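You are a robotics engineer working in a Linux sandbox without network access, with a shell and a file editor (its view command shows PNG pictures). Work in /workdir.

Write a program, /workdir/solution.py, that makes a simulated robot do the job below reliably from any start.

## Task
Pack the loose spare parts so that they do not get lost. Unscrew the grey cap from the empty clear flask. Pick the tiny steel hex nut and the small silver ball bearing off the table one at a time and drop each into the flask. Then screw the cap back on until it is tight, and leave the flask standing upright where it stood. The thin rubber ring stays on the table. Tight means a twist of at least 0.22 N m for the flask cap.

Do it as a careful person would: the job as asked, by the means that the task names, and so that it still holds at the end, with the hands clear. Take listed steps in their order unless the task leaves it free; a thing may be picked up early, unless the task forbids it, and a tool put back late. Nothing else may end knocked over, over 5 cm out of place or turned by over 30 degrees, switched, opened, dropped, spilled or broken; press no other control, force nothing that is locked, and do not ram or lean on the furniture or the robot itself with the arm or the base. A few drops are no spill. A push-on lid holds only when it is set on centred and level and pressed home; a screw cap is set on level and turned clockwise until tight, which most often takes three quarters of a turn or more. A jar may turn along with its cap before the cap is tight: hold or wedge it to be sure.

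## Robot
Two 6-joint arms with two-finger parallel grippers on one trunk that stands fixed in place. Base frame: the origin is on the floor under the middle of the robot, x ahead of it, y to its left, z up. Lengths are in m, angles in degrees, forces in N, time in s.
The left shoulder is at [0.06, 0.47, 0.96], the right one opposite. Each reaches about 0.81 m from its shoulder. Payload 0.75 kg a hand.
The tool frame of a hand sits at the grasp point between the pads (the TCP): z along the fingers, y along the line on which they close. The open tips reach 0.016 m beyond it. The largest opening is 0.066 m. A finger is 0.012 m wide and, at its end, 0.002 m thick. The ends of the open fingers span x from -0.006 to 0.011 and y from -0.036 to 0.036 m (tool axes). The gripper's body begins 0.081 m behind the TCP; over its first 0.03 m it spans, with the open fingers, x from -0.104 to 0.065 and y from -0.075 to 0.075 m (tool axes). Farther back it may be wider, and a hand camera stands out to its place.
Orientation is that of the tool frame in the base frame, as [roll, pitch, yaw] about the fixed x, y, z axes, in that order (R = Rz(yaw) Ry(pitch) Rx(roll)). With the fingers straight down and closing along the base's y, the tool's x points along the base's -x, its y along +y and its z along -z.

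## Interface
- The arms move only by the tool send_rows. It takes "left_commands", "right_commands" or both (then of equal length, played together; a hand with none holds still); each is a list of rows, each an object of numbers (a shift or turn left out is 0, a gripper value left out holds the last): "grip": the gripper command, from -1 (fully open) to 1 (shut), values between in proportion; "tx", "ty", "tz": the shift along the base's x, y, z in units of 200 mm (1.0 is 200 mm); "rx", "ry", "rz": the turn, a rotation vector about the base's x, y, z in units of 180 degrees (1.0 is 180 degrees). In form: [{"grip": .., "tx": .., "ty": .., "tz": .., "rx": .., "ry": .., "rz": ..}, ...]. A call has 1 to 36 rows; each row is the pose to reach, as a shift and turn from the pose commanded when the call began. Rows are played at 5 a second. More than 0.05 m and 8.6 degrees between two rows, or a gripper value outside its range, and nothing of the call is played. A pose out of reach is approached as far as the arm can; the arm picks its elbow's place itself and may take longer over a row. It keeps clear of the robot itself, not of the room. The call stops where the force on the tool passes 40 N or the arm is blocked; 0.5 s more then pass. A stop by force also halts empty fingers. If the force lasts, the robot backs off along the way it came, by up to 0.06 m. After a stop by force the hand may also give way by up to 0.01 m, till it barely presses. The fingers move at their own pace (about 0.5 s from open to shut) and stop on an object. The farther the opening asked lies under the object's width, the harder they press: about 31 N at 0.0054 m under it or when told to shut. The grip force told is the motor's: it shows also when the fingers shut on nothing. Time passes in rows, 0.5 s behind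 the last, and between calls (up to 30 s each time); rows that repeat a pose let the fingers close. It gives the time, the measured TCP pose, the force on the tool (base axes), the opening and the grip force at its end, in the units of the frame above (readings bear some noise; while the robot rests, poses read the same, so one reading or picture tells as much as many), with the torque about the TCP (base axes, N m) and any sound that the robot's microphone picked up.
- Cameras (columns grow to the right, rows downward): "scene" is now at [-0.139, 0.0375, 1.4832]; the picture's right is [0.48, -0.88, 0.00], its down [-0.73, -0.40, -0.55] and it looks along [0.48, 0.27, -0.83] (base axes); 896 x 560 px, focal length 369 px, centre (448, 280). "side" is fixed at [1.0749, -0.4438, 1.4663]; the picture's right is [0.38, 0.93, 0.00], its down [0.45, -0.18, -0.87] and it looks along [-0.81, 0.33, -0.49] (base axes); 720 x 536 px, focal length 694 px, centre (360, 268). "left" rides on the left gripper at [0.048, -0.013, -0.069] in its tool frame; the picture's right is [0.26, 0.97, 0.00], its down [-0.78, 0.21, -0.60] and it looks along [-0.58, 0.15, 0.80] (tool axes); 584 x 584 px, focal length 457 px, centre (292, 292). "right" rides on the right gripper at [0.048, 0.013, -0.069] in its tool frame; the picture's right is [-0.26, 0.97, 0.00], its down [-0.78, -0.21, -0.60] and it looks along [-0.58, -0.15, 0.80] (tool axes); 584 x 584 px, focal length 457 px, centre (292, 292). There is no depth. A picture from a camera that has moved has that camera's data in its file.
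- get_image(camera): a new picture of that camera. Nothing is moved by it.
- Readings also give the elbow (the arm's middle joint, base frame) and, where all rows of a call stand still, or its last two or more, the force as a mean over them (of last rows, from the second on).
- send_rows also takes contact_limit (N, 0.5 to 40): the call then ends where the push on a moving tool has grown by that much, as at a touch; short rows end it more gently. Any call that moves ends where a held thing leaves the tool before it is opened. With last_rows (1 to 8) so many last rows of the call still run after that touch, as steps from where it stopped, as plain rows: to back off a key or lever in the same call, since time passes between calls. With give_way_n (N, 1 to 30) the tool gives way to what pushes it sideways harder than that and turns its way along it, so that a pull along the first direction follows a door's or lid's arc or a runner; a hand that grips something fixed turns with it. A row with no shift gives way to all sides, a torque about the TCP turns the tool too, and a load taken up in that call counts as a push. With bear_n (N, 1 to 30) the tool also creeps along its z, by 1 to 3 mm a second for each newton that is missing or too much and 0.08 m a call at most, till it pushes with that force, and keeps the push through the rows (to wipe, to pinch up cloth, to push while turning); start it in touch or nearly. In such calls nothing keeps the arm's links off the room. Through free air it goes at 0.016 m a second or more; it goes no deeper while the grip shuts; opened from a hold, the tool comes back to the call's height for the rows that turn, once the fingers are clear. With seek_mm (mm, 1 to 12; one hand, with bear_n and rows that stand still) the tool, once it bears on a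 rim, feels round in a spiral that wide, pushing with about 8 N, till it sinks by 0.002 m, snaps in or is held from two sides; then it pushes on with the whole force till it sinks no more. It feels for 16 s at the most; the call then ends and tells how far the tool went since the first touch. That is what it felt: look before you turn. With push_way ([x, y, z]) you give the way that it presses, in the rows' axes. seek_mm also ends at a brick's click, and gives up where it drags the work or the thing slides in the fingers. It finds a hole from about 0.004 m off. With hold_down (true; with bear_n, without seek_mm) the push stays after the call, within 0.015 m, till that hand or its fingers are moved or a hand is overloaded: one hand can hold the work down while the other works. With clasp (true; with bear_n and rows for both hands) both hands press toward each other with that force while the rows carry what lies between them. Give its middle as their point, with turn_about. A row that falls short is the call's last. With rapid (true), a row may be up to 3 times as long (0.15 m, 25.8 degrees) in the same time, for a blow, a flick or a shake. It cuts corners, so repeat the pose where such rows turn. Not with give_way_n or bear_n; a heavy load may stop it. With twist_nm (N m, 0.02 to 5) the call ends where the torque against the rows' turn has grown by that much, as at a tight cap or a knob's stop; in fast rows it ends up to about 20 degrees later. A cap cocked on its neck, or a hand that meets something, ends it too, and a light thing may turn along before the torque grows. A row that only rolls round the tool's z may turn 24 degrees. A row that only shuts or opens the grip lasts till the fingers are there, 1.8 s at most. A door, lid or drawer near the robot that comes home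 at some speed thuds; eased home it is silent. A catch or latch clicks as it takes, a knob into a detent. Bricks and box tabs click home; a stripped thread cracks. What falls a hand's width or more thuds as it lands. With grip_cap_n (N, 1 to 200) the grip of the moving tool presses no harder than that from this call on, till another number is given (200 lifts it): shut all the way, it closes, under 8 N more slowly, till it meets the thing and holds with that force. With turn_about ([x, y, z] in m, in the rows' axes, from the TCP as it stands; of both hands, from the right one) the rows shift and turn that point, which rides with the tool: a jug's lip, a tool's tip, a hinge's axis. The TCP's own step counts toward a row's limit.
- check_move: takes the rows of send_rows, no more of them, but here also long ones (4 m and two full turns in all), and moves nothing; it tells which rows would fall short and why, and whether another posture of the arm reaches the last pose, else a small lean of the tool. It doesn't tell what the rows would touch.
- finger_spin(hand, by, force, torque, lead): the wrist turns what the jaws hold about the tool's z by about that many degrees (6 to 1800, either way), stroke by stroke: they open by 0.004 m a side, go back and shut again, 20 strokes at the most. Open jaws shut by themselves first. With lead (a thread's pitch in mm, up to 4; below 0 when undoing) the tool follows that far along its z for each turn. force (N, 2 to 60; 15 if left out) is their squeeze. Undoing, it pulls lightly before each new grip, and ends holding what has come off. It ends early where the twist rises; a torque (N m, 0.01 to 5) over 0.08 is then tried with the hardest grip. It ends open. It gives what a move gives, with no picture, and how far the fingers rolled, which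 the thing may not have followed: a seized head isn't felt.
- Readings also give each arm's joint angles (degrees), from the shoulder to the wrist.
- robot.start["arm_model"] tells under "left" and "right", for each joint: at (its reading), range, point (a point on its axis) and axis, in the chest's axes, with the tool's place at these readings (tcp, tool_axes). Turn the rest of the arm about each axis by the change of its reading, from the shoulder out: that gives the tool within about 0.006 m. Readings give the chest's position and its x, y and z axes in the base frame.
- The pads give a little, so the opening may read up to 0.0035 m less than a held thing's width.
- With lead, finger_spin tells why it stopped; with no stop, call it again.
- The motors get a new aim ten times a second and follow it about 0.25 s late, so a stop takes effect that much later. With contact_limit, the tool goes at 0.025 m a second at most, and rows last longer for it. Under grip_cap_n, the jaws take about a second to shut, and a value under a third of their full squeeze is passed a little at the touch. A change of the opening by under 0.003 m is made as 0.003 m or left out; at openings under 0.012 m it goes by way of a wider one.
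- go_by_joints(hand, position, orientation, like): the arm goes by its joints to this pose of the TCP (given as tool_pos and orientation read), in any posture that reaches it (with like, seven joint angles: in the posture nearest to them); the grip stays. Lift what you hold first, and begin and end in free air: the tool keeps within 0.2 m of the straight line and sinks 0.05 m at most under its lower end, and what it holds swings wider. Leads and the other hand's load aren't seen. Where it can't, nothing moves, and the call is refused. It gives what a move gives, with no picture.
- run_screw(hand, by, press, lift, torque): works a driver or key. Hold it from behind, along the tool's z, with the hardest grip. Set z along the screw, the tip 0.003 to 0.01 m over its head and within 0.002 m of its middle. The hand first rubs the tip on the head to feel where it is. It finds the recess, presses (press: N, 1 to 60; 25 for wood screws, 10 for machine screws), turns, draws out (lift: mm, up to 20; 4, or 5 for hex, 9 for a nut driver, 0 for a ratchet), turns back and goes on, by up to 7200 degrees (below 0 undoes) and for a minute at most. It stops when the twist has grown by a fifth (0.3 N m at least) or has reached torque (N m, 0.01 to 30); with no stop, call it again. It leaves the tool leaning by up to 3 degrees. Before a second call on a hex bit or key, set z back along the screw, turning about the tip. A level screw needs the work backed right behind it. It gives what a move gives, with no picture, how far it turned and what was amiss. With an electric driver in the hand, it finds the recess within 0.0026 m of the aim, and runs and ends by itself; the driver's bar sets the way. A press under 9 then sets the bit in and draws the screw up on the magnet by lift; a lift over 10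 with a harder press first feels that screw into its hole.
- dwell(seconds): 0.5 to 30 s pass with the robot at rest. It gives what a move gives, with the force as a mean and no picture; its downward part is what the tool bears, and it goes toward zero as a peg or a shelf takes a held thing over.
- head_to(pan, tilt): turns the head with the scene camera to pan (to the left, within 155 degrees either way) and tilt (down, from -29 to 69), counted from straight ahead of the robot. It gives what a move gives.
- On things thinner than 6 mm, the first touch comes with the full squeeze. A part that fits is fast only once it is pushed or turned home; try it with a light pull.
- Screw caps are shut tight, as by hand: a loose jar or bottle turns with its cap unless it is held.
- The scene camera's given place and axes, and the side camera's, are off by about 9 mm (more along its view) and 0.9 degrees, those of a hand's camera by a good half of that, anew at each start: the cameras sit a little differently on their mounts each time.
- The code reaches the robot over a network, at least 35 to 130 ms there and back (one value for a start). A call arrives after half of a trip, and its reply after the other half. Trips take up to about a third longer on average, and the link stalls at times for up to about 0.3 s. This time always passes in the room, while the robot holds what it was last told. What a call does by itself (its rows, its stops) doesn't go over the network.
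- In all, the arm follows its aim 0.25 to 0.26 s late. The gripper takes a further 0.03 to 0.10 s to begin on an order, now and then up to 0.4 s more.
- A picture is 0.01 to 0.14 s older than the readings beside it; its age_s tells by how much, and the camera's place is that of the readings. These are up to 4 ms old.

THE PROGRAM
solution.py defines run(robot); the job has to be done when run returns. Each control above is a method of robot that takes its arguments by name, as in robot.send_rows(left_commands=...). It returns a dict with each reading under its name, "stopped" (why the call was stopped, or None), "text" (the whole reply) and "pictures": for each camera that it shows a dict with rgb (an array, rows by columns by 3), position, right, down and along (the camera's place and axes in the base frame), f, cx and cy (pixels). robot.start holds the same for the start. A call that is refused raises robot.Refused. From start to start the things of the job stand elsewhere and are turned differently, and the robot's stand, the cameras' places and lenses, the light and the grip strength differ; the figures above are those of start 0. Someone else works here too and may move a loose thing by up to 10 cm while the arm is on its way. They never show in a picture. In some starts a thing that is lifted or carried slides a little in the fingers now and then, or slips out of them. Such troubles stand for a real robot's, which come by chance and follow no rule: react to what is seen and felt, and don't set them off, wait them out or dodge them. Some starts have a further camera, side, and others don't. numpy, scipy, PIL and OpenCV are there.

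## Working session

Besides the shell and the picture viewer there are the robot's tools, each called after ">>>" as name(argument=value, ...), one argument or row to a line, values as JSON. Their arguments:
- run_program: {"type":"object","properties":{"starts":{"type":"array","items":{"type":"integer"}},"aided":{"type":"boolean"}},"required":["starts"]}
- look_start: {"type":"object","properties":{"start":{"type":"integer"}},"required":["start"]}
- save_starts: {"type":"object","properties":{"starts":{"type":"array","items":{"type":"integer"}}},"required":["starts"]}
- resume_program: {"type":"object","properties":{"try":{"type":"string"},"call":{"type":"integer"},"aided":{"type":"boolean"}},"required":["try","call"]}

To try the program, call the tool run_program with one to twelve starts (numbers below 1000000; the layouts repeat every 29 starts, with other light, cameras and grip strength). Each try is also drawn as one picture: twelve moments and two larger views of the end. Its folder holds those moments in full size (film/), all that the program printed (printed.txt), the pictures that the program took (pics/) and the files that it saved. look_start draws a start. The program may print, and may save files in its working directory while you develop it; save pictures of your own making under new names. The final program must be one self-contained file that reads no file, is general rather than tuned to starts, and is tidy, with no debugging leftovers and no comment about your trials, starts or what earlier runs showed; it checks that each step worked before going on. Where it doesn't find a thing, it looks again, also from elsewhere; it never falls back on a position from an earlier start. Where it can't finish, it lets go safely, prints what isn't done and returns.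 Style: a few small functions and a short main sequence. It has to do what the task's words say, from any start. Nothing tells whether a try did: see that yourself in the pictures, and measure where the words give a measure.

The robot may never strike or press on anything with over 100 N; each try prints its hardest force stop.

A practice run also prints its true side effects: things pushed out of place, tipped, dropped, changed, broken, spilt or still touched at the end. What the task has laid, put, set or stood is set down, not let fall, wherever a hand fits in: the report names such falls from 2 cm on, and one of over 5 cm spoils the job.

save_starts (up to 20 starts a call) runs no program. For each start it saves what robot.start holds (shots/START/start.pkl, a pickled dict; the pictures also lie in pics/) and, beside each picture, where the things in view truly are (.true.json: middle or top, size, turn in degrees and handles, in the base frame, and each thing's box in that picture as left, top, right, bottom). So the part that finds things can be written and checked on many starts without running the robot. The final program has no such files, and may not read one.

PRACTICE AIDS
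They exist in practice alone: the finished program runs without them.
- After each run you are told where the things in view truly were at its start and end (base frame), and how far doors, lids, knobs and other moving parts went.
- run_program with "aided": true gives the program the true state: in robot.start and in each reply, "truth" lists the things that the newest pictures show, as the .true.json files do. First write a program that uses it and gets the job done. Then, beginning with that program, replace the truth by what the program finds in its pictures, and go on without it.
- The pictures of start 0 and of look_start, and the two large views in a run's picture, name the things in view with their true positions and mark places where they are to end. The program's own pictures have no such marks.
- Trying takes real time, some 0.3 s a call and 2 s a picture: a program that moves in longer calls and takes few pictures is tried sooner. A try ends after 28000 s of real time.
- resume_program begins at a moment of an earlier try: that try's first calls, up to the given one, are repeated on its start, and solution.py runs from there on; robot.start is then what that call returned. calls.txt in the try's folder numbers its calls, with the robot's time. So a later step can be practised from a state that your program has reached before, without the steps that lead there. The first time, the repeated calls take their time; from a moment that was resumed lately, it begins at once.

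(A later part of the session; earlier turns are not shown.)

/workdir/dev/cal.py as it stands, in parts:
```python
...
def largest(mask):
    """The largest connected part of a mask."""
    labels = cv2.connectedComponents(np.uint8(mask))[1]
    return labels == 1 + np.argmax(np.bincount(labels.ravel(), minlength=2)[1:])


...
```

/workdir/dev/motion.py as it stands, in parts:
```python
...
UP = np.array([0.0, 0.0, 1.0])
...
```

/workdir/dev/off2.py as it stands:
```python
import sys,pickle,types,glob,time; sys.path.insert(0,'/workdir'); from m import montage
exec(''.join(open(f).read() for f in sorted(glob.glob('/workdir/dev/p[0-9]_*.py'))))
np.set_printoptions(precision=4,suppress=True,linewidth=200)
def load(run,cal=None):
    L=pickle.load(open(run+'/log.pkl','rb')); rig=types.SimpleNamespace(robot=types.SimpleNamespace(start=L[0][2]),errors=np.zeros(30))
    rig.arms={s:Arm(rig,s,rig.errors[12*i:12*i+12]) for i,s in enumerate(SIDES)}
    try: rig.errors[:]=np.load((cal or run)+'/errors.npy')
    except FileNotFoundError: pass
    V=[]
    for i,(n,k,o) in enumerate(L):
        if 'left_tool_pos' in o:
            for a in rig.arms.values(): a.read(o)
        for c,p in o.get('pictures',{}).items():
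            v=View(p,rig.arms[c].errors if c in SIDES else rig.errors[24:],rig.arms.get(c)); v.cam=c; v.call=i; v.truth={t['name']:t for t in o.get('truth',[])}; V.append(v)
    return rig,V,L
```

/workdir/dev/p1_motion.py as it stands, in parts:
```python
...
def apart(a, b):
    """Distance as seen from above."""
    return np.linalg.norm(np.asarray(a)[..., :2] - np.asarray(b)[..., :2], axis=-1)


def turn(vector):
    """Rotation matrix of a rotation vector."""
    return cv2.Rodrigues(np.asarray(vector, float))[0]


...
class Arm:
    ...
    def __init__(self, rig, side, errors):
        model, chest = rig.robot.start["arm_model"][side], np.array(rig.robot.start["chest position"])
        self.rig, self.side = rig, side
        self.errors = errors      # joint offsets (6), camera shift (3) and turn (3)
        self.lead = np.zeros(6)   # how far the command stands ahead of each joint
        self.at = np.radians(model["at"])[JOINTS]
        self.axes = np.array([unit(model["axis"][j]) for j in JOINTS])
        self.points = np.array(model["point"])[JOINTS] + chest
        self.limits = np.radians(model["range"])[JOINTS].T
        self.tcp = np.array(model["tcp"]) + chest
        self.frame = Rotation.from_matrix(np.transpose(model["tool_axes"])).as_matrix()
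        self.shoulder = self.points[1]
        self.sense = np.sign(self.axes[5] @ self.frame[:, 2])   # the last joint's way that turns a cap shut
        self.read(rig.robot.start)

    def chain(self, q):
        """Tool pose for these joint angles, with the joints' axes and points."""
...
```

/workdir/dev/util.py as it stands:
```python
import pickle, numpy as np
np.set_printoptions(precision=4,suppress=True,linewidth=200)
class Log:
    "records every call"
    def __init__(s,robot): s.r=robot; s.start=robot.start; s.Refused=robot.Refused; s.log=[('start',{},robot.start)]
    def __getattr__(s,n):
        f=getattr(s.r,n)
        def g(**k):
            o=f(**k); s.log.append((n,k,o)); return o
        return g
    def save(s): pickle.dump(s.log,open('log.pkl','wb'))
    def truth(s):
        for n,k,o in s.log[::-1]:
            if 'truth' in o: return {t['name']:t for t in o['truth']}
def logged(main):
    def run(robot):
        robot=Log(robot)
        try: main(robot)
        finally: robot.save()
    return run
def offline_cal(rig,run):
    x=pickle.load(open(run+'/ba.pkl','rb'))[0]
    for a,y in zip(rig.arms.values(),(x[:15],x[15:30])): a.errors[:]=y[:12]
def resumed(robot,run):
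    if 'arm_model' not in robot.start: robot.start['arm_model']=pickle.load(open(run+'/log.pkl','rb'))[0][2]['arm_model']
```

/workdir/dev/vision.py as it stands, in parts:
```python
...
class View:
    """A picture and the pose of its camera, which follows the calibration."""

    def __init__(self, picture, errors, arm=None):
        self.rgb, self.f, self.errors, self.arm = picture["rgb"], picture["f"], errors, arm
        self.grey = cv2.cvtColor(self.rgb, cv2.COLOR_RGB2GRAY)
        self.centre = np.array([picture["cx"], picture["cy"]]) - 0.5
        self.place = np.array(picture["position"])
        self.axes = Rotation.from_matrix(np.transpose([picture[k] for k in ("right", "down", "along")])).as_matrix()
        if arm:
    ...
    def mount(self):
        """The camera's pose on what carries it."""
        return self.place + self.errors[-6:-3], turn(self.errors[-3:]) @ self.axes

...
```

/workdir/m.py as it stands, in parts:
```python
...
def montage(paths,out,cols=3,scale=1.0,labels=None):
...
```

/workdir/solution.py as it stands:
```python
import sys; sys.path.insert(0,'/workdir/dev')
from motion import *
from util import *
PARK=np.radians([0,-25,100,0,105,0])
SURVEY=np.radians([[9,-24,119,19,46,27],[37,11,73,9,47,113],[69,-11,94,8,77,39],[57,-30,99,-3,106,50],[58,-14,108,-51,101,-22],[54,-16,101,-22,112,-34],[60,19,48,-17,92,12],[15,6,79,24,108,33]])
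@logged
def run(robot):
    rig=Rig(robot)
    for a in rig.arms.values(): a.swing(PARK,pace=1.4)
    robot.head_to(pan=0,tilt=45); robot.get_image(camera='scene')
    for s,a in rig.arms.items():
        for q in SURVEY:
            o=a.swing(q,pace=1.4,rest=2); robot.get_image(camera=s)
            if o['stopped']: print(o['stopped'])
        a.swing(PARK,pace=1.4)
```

View /workdir/v/a.png

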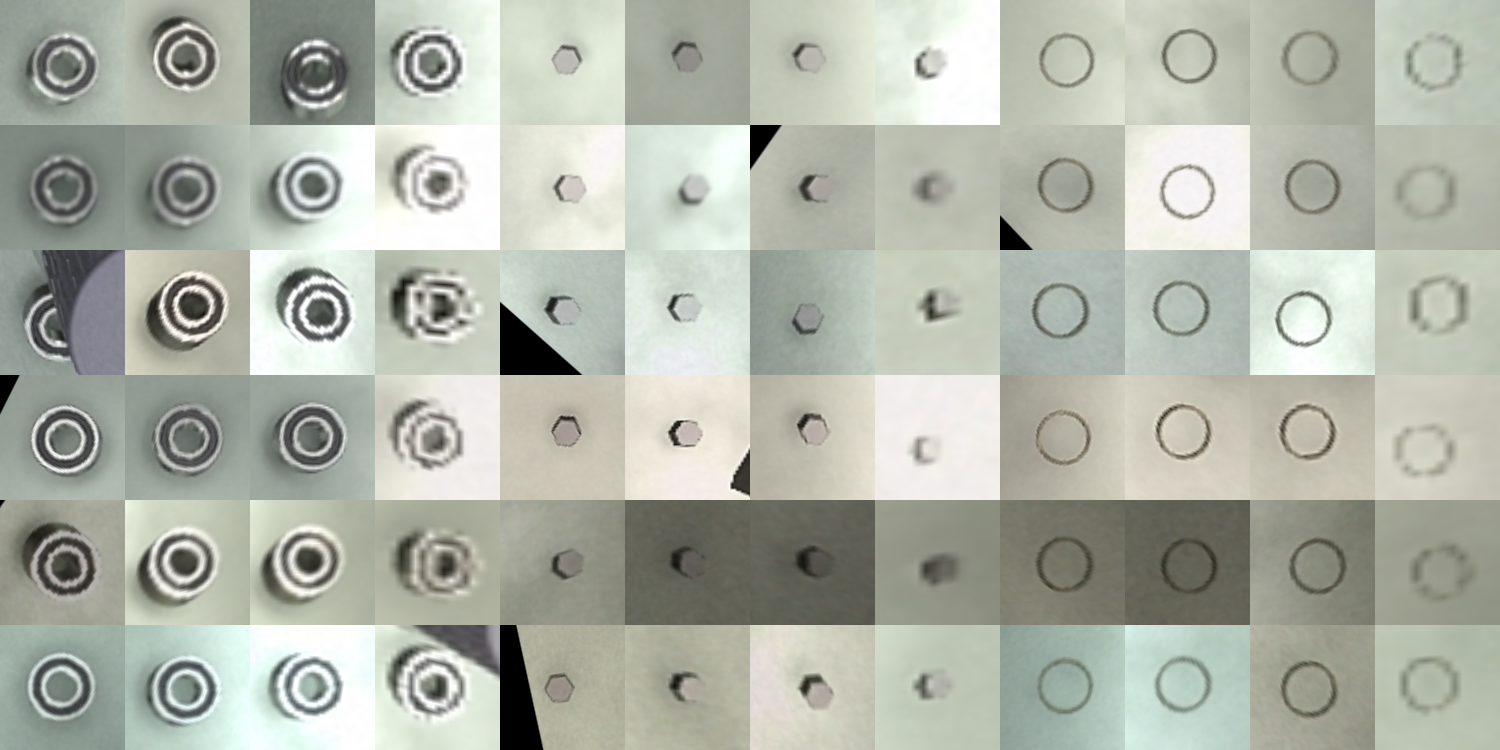

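```bash
cd /workdir && cat > dev/p2_vision.py <<'E'


# ---------------------------------------------------------------- pictures

# A thing is known by its round edges (radii by height over its foot) and by whether it lies alone on bare table.
Thing = namedtuple("Thing", "name rings alone")
CAP = Thing("cap", {0.036: [0.0218]}, False)
CAPPED = Thing("flask", {0.177: [0.0218]}, False)
FLASK = Thing("flask", {0.14: [0.0189, 0.022]}, False)
BEARING = Thing("bearing", {0.008: [0.0052, 0.008, 0.0116, 0.014]}, True)
NUT = Thing("nut", {0.005: [0.0052]}, True)
RING = Thing("ring", {0.002: [0.01]}, True)


class Grid:
    """A square of points on a level plane."""

    def __init__(self, middle, reach, step):
        self.middle, self.step, self.count = np.array(middle, float), step, 2 * int(reach / step) + 1
        self.corner = self.middle - np.array([1, 1, 0]) * step * (self.count // 2)
        rows, columns = np.indices((self.count, self.count))
        self.points = np.float32(self.corner + step * np.dstack([columns, rows, 0 * rows]))

    def sample(self, image, points):
        cells = np.clip(np.rint((points - self.corner) / self.step), 0, self.count - 1).astype(int)
        return image[cells[..., 1], cells[..., 0]]


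class View:
    """A picture and the pose of its camera, which follows the calibration."""

    def __init__(self, picture, errors, arm=None):
        self.rgb, self.f, self.errors, self.arm = picture["rgb"], picture["f"], errors, arm
        self.grey = cv2.cvtColor(self.rgb, cv2.COLOR_RGB2GRAY)
        self.centre = np.array([picture["cx"], picture["cy"]]) - 0.5
        self.place = np.array(picture["position"])
        self.axes = Rotation.from_matrix(np.transpose([picture[k] for k in ("right", "down", "along")])).as_matrix()
        self.hidden = []   # outlines, in the tool frame, of what hides part of the picture
        if arm:
            self.q = arm.q
            p, rot = arm.chain(arm.q)[:2]
            self.place, self.axes = rot.T @ (self.place - p), rot.T @ self.axes
            self.hidden = [(FINGER + [0, arm.width / 2, 0]) * [1, side, 1] for side in (1, -1)]

    def mount(self):
        """The camera's pose on what carries it."""
        return self.place + self.errors[-6:-3], turn(self.errors[-3:]) @ self.axes

    def pose(self):
        place, axes = self.mount()
        p, rot = self.arm.pose(self.q) if self.arm else (np.zeros(3), np.eye(3))
        return p + rot @ place, rot @ axes

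    def project(self, points, camera):
        seen = (points - camera[0]) @ camera[1]
        return seen[..., :2] / np.maximum(seen[..., 2:], 1e-3) * self.f + self.centre

    def clear(self, margin):
        """The part of the picture that the hand leaves free."""
        mask = np.ones(self.grey.shape, np.uint8)
        for outline in self.hidden:
            cv2.fillConvexPoly(mask, cv2.convexHull(np.int32(self.project(outline, self.mount()))), 0)
        return cv2.erode(mask, np.ones((2 * margin + 1,) * 2))

    def flatten(self, image, grid, height=0.0):
        """The image as seen from straight above, were all it shows at this height over the grid."""
        p, rot = self.pose()
        lens = np.array([[self.f, 0, self.centre[0]], [0, self.f, self.centre[1]], [0, 0, 1]])
        warp = lens @ rot.T @ np.c_[[grid.step, 0, 0], [0, grid.step, 0], grid.corner + UP * height - p]
        flat = cv2.warpPerspective(np.float32(image), warp, (grid.count,) * 2, flags=cv2.INTER_LINEAR | cv2.WARP_INVERSE_MAP)
        cells = np.arange(grid.count, dtype=np.float32)
        return flat * (cells * float(warp[2, 0]) + cells[:, None] * float(warp[2, 1]) > -warp[2, 2])

    def edges(self, grid, height):
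        """Flattened edges as complex numbers (twice their direction, a strength up to 1), and where they count."""
        pixels = float(grid.step * self.f / np.linalg.norm(grid.middle + UP * height - self.pose()[0]))
        smooth = cv2.GaussianBlur(np.float32(self.rgb), (0, 0), 0.6 * max(1, pixels))
        red, green, blue = cv2.split(np.log(smooth + 0.12 * float(self.grey.mean())))
        total, power = 0, 0
        for channel in (red + green + blue) / 3, 4 * ((red + blue) / 2 - green):
            flat = cv2.GaussianBlur(self.flatten(channel, grid, height), (0, 0), 0.7)
            jump = (cv2.Sobel(flat, -1, 1, 0) + 1j * cv2.Sobel(flat, -1, 0, 1)) * 0.3 * abs(1 + 1.2j / pixels)
            total, power = total + jump * jump, power + jump.real ** 2 + jump.imag ** 2
        seen = cv2.erode(self.flatten(self.clear(6), grid, height), np.ones((7, 7))) > 0.99
        return total / (power + 0.12 ** 2) * seen, seen


def spread(image, kernel):
    return cv2.filter2D(np.float32(image), -1, np.float32(kernel / np.abs(kernel).sum()), borderType=cv2.BORDER_CONSTANT)


def likeness(view, thing, grid):
    """How much of the thing's round edges shows for each grid point it might stand on, and how much of them could."""
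    (height, radii), = thing.rings.items()
    half = int((radii[-1] + 0.012) / grid.step)
    y, x = np.mgrid[-half:half + 1, -half:half + 1] * grid.step
    radius, angle = np.hypot(x, y), np.arctan2(y, x)
    ring = sum(np.exp(-((radius - r) / max(0.0005, 0.7 * grid.step)) ** 2) / r for r in radii)
    edges, seen = view.edges(grid, height)
    score = (spread(edges.real, ring * np.cos(2 * angle)) + spread(edges.imag, ring * np.sin(2 * angle))) * 2 / np.pi
    if thing.alone:
        score -= spread(np.abs(edges), np.abs(radius - radii[-1] - 0.008) < 0.004)
    return score, spread(seen, ring)


def search(views, thing, grid, allowed=True):
    """The grid point where the thing most likely stands, and how like it that looks."""
    total, weights = 0, 0.3
    for view in views:
        score, seen = likeness(view, thing, grid)
        away = grid.points - np.float32(view.pose()[0])
        sharp = np.minimum(1, 0.4 ** 2 / np.einsum("ijk,ijk->ij", away, away)) * (seen > 0.8)
        total, weights = total + sharp * cv2.dilate(score, disc(5)), weights + sharp
    total = cv2.GaussianBlur(total / weights, (0, 0), 1.2) * allowed
    return np.float64(grid.points[np.unravel_index(total.argmax(), total.shape)]), total.max()


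def pinpoint(view, thing, guess, depth=0.0):
    """Where exactly the thing stands, and how like it that looks. Its size in the picture tells its depth."""
    (height, radii), = thing.rings.items()
    ray = view.pose()[0] - guess - UP * height
    scores, points = [], []
    for rise in np.linspace(-depth, depth, 1 + 2 * round(depth / 0.002)):
        grid = Grid(guess + ray / ray[2] * rise, radii[-1] + 0.018, 0.0004)
        near = apart(grid.points, grid.middle) < 0.006
        scores.append(likeness(view, thing, grid)[0][near])
        points.append(grid.points[near])
    scores, points = np.concatenate(scores), np.concatenate(points)
    best = scores.argmax()
    weights = np.maximum(scores - 0.85 * scores[best], 1e-9) ** 2 * (np.linalg.norm(points - points[best], axis=1) < 0.007)
    return weights @ points / weights.sum(), scores[best]


def largest(mask):
    """The largest connected part of a mask."""
    labels = cv2.connectedComponents(np.uint8(mask))[1]
    return labels == 1 + np.argmax(np.bincount(labels.ravel(), minlength=2)[1:])


def disc(size):
    return cv2.getStructuringElement(cv2.MORPH_ELLIPSE, (size, size))


def bare_table(view, grid):
    """Which grid points lie on the bare table top: the largest bright and even area in the picture."""
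    bright = np.log(cv2.GaussianBlur(np.float32(view.rgb.min(axis=2)), (0, 0), 1) + 10)
    even = cv2.morphologyEx(bright, cv2.MORPH_GRADIENT, disc(3)) < 0.12
    flat = view.flatten(bright * even, grid)
    bare = largest(cv2.morphologyEx(np.uint8(flat > np.percentile(flat, 85) - 0.7), cv2.MORPH_OPEN, disc(11)))
    return cv2.morphologyEx(np.uint8(bare), cv2.MORPH_CLOSE, disc(25))
E
cat > dev/t11.py <<'E'
from off2 import *
ims=[]
for run in sys.argv[1:]:
    rig,V,L=load(run); V=[v for v in V if v.call>0][:17]; T={}
    for v in V: T.update(v.truth)
    g=Grid([.55,0,.8],.65,.005); edge=cv2.distanceTransform(bare_table(V[0],g),cv2.DIST_L2,5)*.005; im=np.dstack([np.uint8(V[0].flatten(V[0].rgb[...,c],g)) for c in(2,1,0)])
    im[(edge>0)&(edge<.008)]=0,0,255; ims.append(cv2.resize(im,None,fx=2,fy=2))
    G=Grid([.55,0,.8],.42,.0012); allowed=g.sample(edge,G.points)>.005
    for th,name in(CAPPED,'water flask'),(BEARING,'small ball bearing'),(NUT,'steel nut'),(RING,'o-ring'):
        t=time.time(); X=np.array(T[name]['centre']); p,s=search(V,th,G,allowed); t=time.time()-t; p2,s2=search(V,th,G,allowed&(apart(G.points,X)>.02))
        who=[k for k,v in T.items() if apart(v['centre'],p2)<.025]
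        print(run,th.name,((p-X)*1e3)[:2].round(),'%.2f'%s,'second %.2f'%s2,p2[:2],who,'t %.1f'%t,flush=True)
montage(ims,'v/a.png',3,.9)
E
python3 dev/t11.py runs/010_*
```

```text
runs/010_start13 flask [-2.  4.] 0.61 second 0.25 [ 0.2428 -0.048 ] [] t 4.3
runs/010_start13 bearing [-1.  1.] 0.41 second 0.27 [ 0.46   -0.2988] ['o-ring'] t 5.4
runs/010_start13 nut [-1.  2.] 0.39 second 0.14 [0.4228 0.4092] [] t 5.8
runs/010_start13 ring [-2.  2.] 0.54 second 0.33 [0.2464 0.018 ] ['small ball bearing'] t 6.9
runs/010_start19 flask [ 2. -8.] 0.68 second 0.23 [0.7084 0.3816] [] t 4.8
runs/010_start19 bearing [ 3. -5.] 0.47 second 0.27 [ 0.6208 -0.264 ] ['o-ring'] t 5.8
runs/010_start19 nut [-4. -8.] 0.33 second 0.09 [0.3688 0.1788] ['small ball bearing'] t 5.5
runs/010_start19 ring [-2. -8.] 0.51 second 0.29 [0.3712 0.1776] ['small ball bearing'] t 3.7
runs/010_start22 flask [ 0. -1.] 0.70 second 0.23 [0.586  0.3744] [] t 2.3
runs/010_start22 bearing [-0. -1.] 0.32 second 0.30 [ 0.6064 -0.3012] ['o-ring'] t 3.2
runs/010_start22 nut [-5. -1.] 0.29 second 0.05 [0.4504 0.3492] [] t 3.2
runs/010_start22 ring [-4. -2.] 0.51 second 0.16 [ 0.5476 -0.2868] ['steel nut'] t 3.5
runs/010_start4 flask [-3.  1.] 0.72 second 0.24 [0.784  0.0288] [] t 3.0
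runs/010_start4 bearing [-3.  1.] 0.57 second 0.27 [ 0.5212 -0.1668] ['o-ring'] t 4.6
runs/010_start4 nut [-4.  1.] 0.38 second 0.07 [0.4648 0.1236] [] t 6.7
runs/010_start4 ring [-4.  0.] 0.56 second 0.40 [0.2776 0.2352] ['small ball bearing'] t 2.9
runs/010_start5 flask [7. 0.] 0.75 second 0.20 [0.928  0.0024] [] t 2.6
runs/010_start5 bearing [3. 2.] 0.44 second 0.24 [ 0.6772 -0.2976] ['o-ring'] t 4.0
runs/010_start5 nut [3. 2.] 0.34 second 0.08 [0.4804 0.084 ] [] t 5.1
runs/010_start5 ring [5. 1.] 0.40 second 0.18 [0.5212 0.1152] ['small ball bearing'] t 5.2
runs/010_start9 flask [-3.  2.] 0.68 second 0.26 [0.2752 0.2304] ['water flask', 'flask cap'] t 2.9
runs/010_start9 bearing [-4.  2.] 0.51 second 0.28 [ 0.526 -0.09 ] ['o-ring'] t 4.1
runs/010_start9 nut [-2.  4.] 0.38 second 0.05 [0.3688 0.3012] ['small ball bearing'] t 5.0
runs/010_start9 ring [1. 4.] 0.51 second 0.35 [0.37   0.3024] ['small ball bearing'] t 4.7
```

View /workdir/v/a.png

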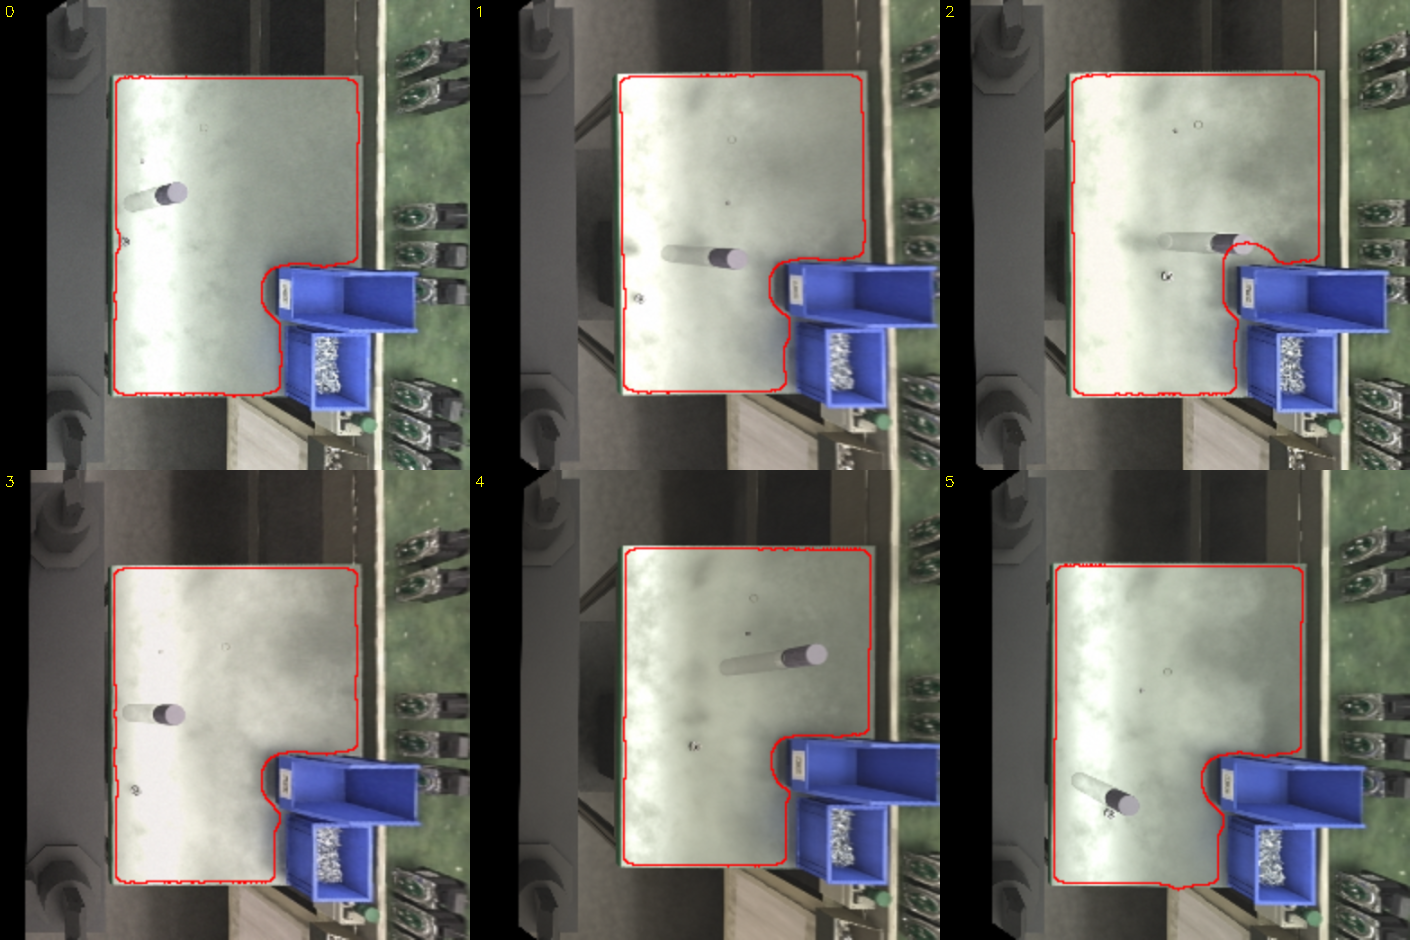

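```bash
cd /workdir && cat > dev/t13.py <<'E'
from off2 import *
D=[]
for run in sys.argv[1:]:
    rig,V,L=load(run); V=[v for v in V if v.call>0][:17]; T={}
    for v in V: T.update(v.truth)
    D.append((V,T))
for radii,alone in [([.0052,.008,.0116,.014],1),([.0052,.008,.0116,.014],0),([.0052,.008,.014],0),([.0052,.0075,.0125,.014],0),([.005,.007,.0135],0),([.0052,.008],0),([.0052,.008,.0116],0)]:
    th=Thing('b',{.008:radii},alone); print(radii,alone)
    for name in('small ball bearing','o-ring','steel nut'):
        print('   ',name[-6:],np.array([search(V,th,(G:=Grid(np.r_[T[name]['centre'][:2],.8],.05,.0012)),apart(G.points,G.middle)<.015)[1] for V,T in D]).round(2))
E
python3 dev/t13.py runs/010_*; cat > dev/t14.py <<'E'
from off2 import *
OFF=np.array([-.0037,-.0003,-.005])
for run in('runs/007_start0','runs/008_start0','runs/009_start0'):
    rig,V,L=load(run,'runs/004_start0'); T={}
    for v in V:
        T.update(v.truth)
        if not v.arm or v.call==0: continue
        for th,name in(CAP,'flask cap'),(FLASK,'water flask'),(BEARING,'small ball bearing'),(NUT,'steel nut'):
            if name not in T: continue
            X=np.r_[T[name]['centre'][:2],T[name]['foot_top_z'][0]]+OFF; h=list(th.rings)[0]; d=np.linalg.norm(X+UP*h-v.pose()[0])
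            if d>.27: continue
            g=Grid(X,.05,.001); s,seen=likeness(v,th,g)
            if seen[50,50]<.3 or (th is CAP and v.pose()[0][2]<X[2]+h): continue
            t=time.time(); p,s=pinpoint(v,th,X,.008); t=time.time()-t; p0,s0=pinpoint(v,th,X)
            print(run[5:8],v.call,v.cam,th.name.ljust(7),X,'d %.3f seen %.2f'%(d,seen[50,50]),((p-X)*1e3).round(1),'%.2f'%s,'| flat',((p0-X)*1e3).round(1)[:2],'%.2f'%s0,'t %.2f'%t)
E
python3 dev/t14.py
```

```text
[0.0052, 0.008, 0.0116, 0.014] 1
    earing [0.41 0.48 0.32 0.58 0.44 0.52]
    o-ring [0.25 0.27 0.31 0.27 0.25 0.28]
    el nut [0.12 0.17 0.14 0.16 0.14 0.16]
[0.0052, 0.008, 0.0116, 0.014] 0
    earing [0.59 0.67 0.56 0.71 0.67 0.7 ]
    o-ring [0.3  0.33 0.37 0.31 0.35 0.34]
    el nut [0.19 0.21 0.21 0.2  0.24 0.22]
[0.0052, 0.008, 0.014] 0
    earing [0.57 0.65 0.55 0.68 0.66 0.67]
    o-ring [0.26 0.29 0.32 0.28 0.31 0.3 ]
    el nut [0.24 0.25 0.25 0.25 0.3  0.27]
[0.0052, 0.0075, 0.0125, 0.014] 0
    earing [0.58 0.65 0.55 0.68 0.66 0.68]
    o-ring [0.27 0.3  0.35 0.29 0.33 0.32]
    el nut [0.2  0.22 0.21 0.21 0.25 0.23]
[0.005, 0.007, 0.0135] 0
    earing [0.57 0.66 0.56 0.66 0.68 0.68]
    o-ring [0.25 0.28 0.31 0.27 0.31 0.29]
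    el nut [0.28 0.28 0.27 0.28 0.32 0.3 ]
[0.0052, 0.008] 0
    earing [0.61 0.71 0.57 0.73 0.7  0.72]
    o-ring [0.29 0.31 0.35 0.3  0.34 0.31]
    el nut [0.36 0.37 0.35 0.36 0.45 0.4 ]
[0.0052, 0.008, 0.0116] 0
    earing [0.62 0.71 0.58 0.75 0.69 0.74]
    o-ring [0.36 0.36 0.41 0.34 0.4  0.38]
    el nut [0.25 0.27 0.26 0.26 0.32 0.29]
007 20 left cap     [0.4283 0.1407 0.936 ] d 0.075 seen 0.91 [-1.2  0.7  2. ] 0.68 | flat [-4.1  1.1] 0.44 t 0.94
007 20 left flask   [0.4283 0.1407 0.795 ] d 0.106 seen 1.00 [ 4.6 -0.4  6.5] 0.18 | flat [1.3 0.1] 0.17 t 0.63
007 39 left cap     [0.4283 0.1417 0.939 ] d 0.076 seen 0.76 [-0.1  0.1  2. ] 0.64 | flat [-2.7  0.6] 0.53 t 0.37
007 39 left flask   [0.4283 0.1407 0.795 ] d 0.110 seen 1.00 [4.7 0.2 5.9] 0.17 | flat [2.2 0.3] 0.16 t 0.35
007 61 left cap     [0.4283 0.1387 0.989 ] d 0.077 seen 0.42 [-1.4  1.2  0.1] 0.35 | flat [-1.5  1.3] 0.35 t 0.33
007 61 left flask   [0.4283 0.1407 0.795 ] d 0.156 seen 1.00 [-0.4  0.1 -0.8] 0.38 | flat [-0.2  0. ] 0.38 t 0.63
007 62 right flask   [0.4283 0.1407 0.795 ] d 0.122 seen 0.88 [2.  1.  0.5] 0.65 | flat [1.8 0.7] 0.65 t 0.73
008 9 left cap     [0.5223 0.2717 0.795 ] d 0.124 seen 1.00 [ 0.2 -0.9 -0.7] 0.84 | flat [-0.2 -0.9] 0.84 t 0.61
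008 12 left flask   [0.4283 0.1407 0.795 ] d 0.187 seen 1.00 [ 0.3 -0.  -1.1] 0.83 | flat [0.1 0.1] 0.83 t 0.40
008 14 left flask   [0.4283 0.1407 0.795 ] d 0.149 seen 1.00 [ 0.4  0.2 -1.2] 0.83 | flat [0.1 0.4] 0.82 t 0.32
008 16 left flask   [0.4283 0.1407 0.795 ] d 0.152 seen 1.00 [-0.2  0.  -0.3] 0.79 | flat [-0.2  0.1] 0.79 t 0.31
008 18 left flask   [0.4283 0.1407 0.795 ] d 0.124 seen 0.93 [ 0.5  0.2 -0.9] 0.78 | flat [0.1 0.4] 0.78 t 0.31
008 25 right flask   [0.4283 0.1417 0.795 ] d 0.178 seen 1.00 [3.5 3.7 1.1] 0.56 | flat [2.7 2.4] 0.55 t 0.32
008 36 left nut     [0.5883 0.0607 0.795 ] d 0.111 seen 1.00 [ 0.6 -2.5 -1.5] 0.53 | flat [-0.6 -1.9] 0.53 t 0.77
008 39 left nut     [0.5883 0.0607 0.795 ] d 0.096 seen 1.00 [-0.6 -2.  -0. ] 0.44 | flat [-0.7 -2. ] 0.44 t 0.81
008 41 left nut     [0.5883 0.0607 0.795 ] d 0.092 seen 1.00 [ 0.3 -2.5 -0.7] 0.41 | flat [-0.4 -2.2] 0.41 t 0.83
008 48 left flask   [0.4283 0.1417 0.795 ] d 0.158 seen 0.35 [ 3.6 -2.  -6.1] 0.36 | flat [-0.4 -0. ] 0.35 t 0.84
008 51 left flask   [0.4283 0.1417 0.795 ] d 0.125 seen 0.73 [ 0.2 -0.4 -1. ] 0.63 | flat [-0.4 -0.1] 0.63 t 0.97
008 53 left flask   [0.4283 0.1417 0.795 ] d 0.125 seen 0.73 [ 0.2 -0.3 -0.9] 0.63 | flat [-0.3 -0.1] 0.63 t 0.78
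008 58 left bearing [0.3953 0.2467 0.795 ] d 0.214 seen 1.00 [-0.4 -0.5  2.4] 0.67 | flat [-0.2  0.1] 0.66 t 0.27
008 60 left bearing [0.3953 0.2467 0.795 ] d 0.118 seen 1.00 [-0.3 -0.2  1.7] 0.61 | flat [-0.1  0.7] 0.61 t 0.27
008 62 left bearing [0.3953 0.2467 0.795 ] d 0.099 seen 1.00 [-0.3 -0.4  2. ] 0.60 | flat [-0.1  0.9] 0.58 t 0.36
008 64 left bearing [0.3953 0.2467 0.795 ] d 0.092 seen 1.00 [-0.1 -0.3  1.5] 0.63 | flat [0.  0.8] 0.62 t 0.27
008 66 left bearing [0.3953 0.2467 0.795 ] d 0.092 seen 0.60 [ 1.   6.2 -5.7] 0.47 | flat [-0.5  1.8] 0.43 t 0.27
008 68 left bearing [0.3953 0.2457 0.821 ] d 0.092 seen 0.60 [-0.2  0.5  1.9] 0.44 | flat [0.  1.8] 0.42 t 0.25
008 71 left flask   [0.4283 0.1417 0.795 ] d 0.170 seen 1.00 [-0.1 -0.4 -1.5] 0.84 | flat [-0.5 -0.2] 0.83 t 0.32
008 71 left bearing [0.4283 0.1387 1.012 ] d 0.093 seen 0.60 [0.2 0.2 2.1] 0.43 | flat [ 1.5 -0.3] 0.41 t 0.26
008 75 left flask   [0.4283 0.1417 0.795 ] d 0.138 seen 0.87 [ 0.2 -0.2 -1.6] 0.57 | flat [-0.2 -0.1] 0.55 t 0.31
008 75 left bearing [0.4283 0.1397 0.978 ] d 0.093 seen 0.61 [0.8 0.1 1.5] 0.46 | flat [ 1.7 -0.3] 0.44 t 0.32
008 75 left nut     [0.4243 0.1427 0.799 ] d 0.264 seen 1.00 [ 1.  -0.7 -6.5] 0.23 | flat [ 0.  -0.2] 0.20 t 0.48
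008 77 left flask   [0.4283 0.1387 0.795 ] d 0.139 seen 1.00 [-0.   0.3 -1.2] 0.82 | flat [-0.4  0.5] 0.82 t 0.71
008 77 left bearing [0.4333 0.1417 0.799 ] d 0.263 seen 1.00 [-0.7 -0.2 -2.5] 0.26 | flat [-1.  -0.1] 0.26 t 0.51
008 77 left nut     [0.4143 0.1357 0.799 ] d 0.264 seen 1.00 [-0.3 -1.  -7.6] 0.12 | flat [-1.2 -0.4] 0.09 t 0.48
008 79 left flask   [0.4283 0.1387 0.795 ] d 0.201 seen 1.00 [-0.1  0.3 -1.5] 0.80 | flat [-0.4  0.4] 0.80 t 0.84
009 5 right flask   [0.4283 0.1417 0.795 ] d 0.170 seen 1.00 [ 1.   1.  -1.7] 0.55 | flat [2.4 3.1] 0.51 t 0.29
009 18 left cap     [0.5243 0.2697 0.795 ] d 0.121 seen 1.00 [ 1.  -0.5 -0.7] 0.83 | flat [ 0.6 -0.4] 0.83 t 0.25
009 20 left cap     [0.5243 0.2697 0.795 ] d 0.080 seen 0.93 [ 0.5 -0.3  0. ] 0.80 | flat [ 0.5 -0.3] 0.80 t 0.24
009 22 left cap     [0.5253 0.2717 0.795 ] d 0.080 seen 0.46 [ 0.5 -0.9 -0.1] 0.42 | flat [ 0.4 -0.8] 0.42 t 0.25
009 24 left cap     [0.5243 0.2697 1.002 ] d 0.079 seen 0.45 [ 2.2 -0.6 -0. ] 0.41 | flat [ 2.2 -0.6] 0.41 t 0.36
009 26 left cap     [0.4253 0.1387 0.99  ] d 0.081 seen 0.45 [-1.4  2.3  0.4] 0.35 | flat [-1.8  2.7] 0.35 t 0.28
009 26 left flask   [0.4303 0.1407 0.795 ] d 0.160 seen 1.00 [ 0.4 -0.7 -0.5] 0.39 | flat [ 0.5 -0.8] 0.39 t 0.30
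009 28 left cap     [0.4253 0.1397 0.975 ] d 0.081 seen 0.45 [-1.4  1.6  0.9] 0.34 | flat [-2.2  2.4] 0.34 t 0.44
009 28 left flask   [0.4303 0.1407 0.795 ] d 0.146 seen 0.95 [-0.  -0.4 -0.9] 0.37 | flat [ 0.1 -0.6] 0.36 t 0.47
009 29 right flask   [0.4303 0.1407 0.795 ] d 0.122 seen 0.95 [2.3 0.4 0.1] 0.64 | flat [2.2 0.4] 0.64 t 0.57
```

```bash
cd /workdir && cat runs/009_start0/solution.py; cat > dev/t15.py <<'E'
from off2 import *
OFF=np.array([-.0037,-.0003,-.005]); ims=[]
for run in('runs/007_start0','runs/009_start0'):
    rig,V,L=load(run,'runs/004_start0'); T={}
    for v in V:
        T.update(v.truth)
        if v.cam!='left' or 'flask cap' not in v.truth: continue
        c=T['flask cap']; X=np.r_[c['centre'][:2],c['centre'][2]-.018]+OFF; v.hidden=[]
        if np.linalg.norm(X+UP*.036-v.pose()[0])>.1: continue
        p,s=pinpoint(v,CAP,X,.008); P,R=v.arm.pose(v.q)
        print(run[5:8],v.call,c['centre'],'tilt',c['tilt'],'err',((p-X)*1e3).round(1),'%.2f'%s,'top in tool',(R.T@(p+UP*.036-P)*1e3).round(1),'tool z',np.degrees(R[:2,2]).round(1),'flask tilt',T['water flask']['tilt'])
        im=v.rgb[...,::-1].copy(); a=np.linspace(0,6.3,90)
        for h,r in(.036,.0218),(0,.022):
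            for u in v.project(p+np.c_[r*np.cos(a),r*np.sin(a),0*a+h],v.pose()): cv2.circle(im,tuple(np.int32(u.round())),1,(0,0,255),-1)
        ims.append(im)
montage(ims,'v/a.png',4,.65)
E
python3 dev/t15.py
```

```text
import sys; sys.path.insert(0,'/workdir/dev')
from motion import *
from util import *
@logged
def run(robot):
    resumed(robot,'/workdir/runs/007_start0')
    rig=Rig(robot); offline_cal(rig,'/workdir/runs/004_start0'); W,H=rig.arms['left'],rig.arms['right']
    OFF=np.array([-.0038,-.0015,-.002])
    def head(a,p): return np.arctan2(*(p-a.shoulder)[1::-1])
    def show(tag,a,p=None,R=None):
        p1,R1=a.pose(); print(len(robot.log)-1,tag,a.side[0],p1,None if p is None else ((p1-p)*1e3).round(1),'w',a.width,'F',a.force,'tw %.2f'%a.twist)
    def truth(cam='side'):
        robot.get_image(camera=cam); t=robot.truth(); print('   ',[(k[-5:],v['centre'],v['yaw'],v['tilt']) for k,v in t.items() if k[-5:] in('flask','k cap')])
    p,R=W.pose(); W.line(p+[0,.08,.03],R,grip=.066)
    F=np.array([.432,.139,.885])+OFF; R=tool_axes(head(H,F),np.radians(81)); pre=F-R[:,2]*.07
    H.swing(H.solve(pre+[0,0,.1],R)); H.line(pre,R); H.settle(pre,R); truth('right')
    H.line(F,R,step=.01); H.settle(F,R); H.grip(0,rest=4); show('grip',H,F,R); truth()
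    D=np.array([.526,.272,.826])+OFF; R3=tool_axes(head(W,D),0,0)
    W.swing(W.solve(np.r_[D[:2],1.03],R3)); W.line(D+UP*.05,R3); W.settle(D+UP*.05,R3); truth('left'); W.line(D,R3,step=.01); W.settle(D,R3); truth('left')
    W.grip(0,rest=3); show('cap',W,D,R3); truth('left'); W.line(np.r_[D[:2],1.03],R3); truth('left')
    C=np.array([*robot.truth()['water flask']['centre'][:2],0]) if 0 else np.array([.432,.139,.974])+OFF
    Rw=tool_axes(head(W,C),0,0); q=W.solve(C+UP*.05,Rw); q[5]=np.radians(165); Rw=W.pose(q)[1]
    W.swing(q); truth('left'); W.line(C+UP*.035,Rw); W.settle(C+UP*.035,Rw); show('pre',W,C,Rw); truth('left'); truth('right'); truth()
    for h in(.02,.01,.004,0,-.004,-.008):
        W.line(C+UP*h,Rw,step=.005); show('h %.3f'%h,W,C,Rw); truth()
    for i in range(8):
        q=W.q.copy(); d=-40; n=7
        o=W.follow([q+np.radians([0,0,0,0,0,d])*(i+1)/n for i in range(n)],twist_nm=.35); show('turn %.1f %s'%(np.degrees(W.q[5]),o['stopped']),W,C); truth()
        if o['stopped']: break
007 20 [0.432, 0.141, 0.96] tilt 0 err [0.1 0.4 2. ] 0.73 top in tool [ -0.2  -2.4 -12.9] tool z [-0.2 -0.1] flask tilt 0
007 39 [0.432, 0.142, 0.963] tilt 0 err [ 0.1 -0.   1.4] 0.69 top in tool [ -0.4  -2.3 -10.3] tool z [ 0.3 -0.3] flask tilt 0
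007 61 [0.432, 0.139, 1.012] tilt 0 err [-0.4  0.5  0.9] 0.65 top in tool [-2.3  0.1 -9.7] tool z [-0.1  0.5] flask tilt 0
009 20 [0.528, 0.27, 0.818] tilt 0 err [ 0.5 -0.3  0. ] 0.80 top in tool [-3.4 -0.8 -5.4] tool z [ 0.  -0.2] flask tilt 1
009 22 [0.529, 0.272, 0.818] tilt 0 err [ 0.4 -0.8  0. ] 0.77 top in tool [-3.6  0.4 -6.4] tool z [ 0.  -0.2] flask tilt 1
009 24 [0.528, 0.27, 1.025] tilt 0 err [ 2.2 -0.4 -0. ] 0.74 top in tool [-4.6  0.8 -5.6] tool z [ 0.5 -0.1] flask tilt 1
009 26 [0.429, 0.139, 1.013] tilt 1 err [0.1 1.  2. ] 0.68 top in tool [-3.   0.2 -6.6] tool z [ 0.1 -0.2] flask tilt 1
009 28 [0.429, 0.14, 0.999] tilt 0 err [-0.8  1.1  0.6] 0.66 top in tool [-4.3  0.1 -6.1] tool z [-0.2  0.1] flask tilt 1
```

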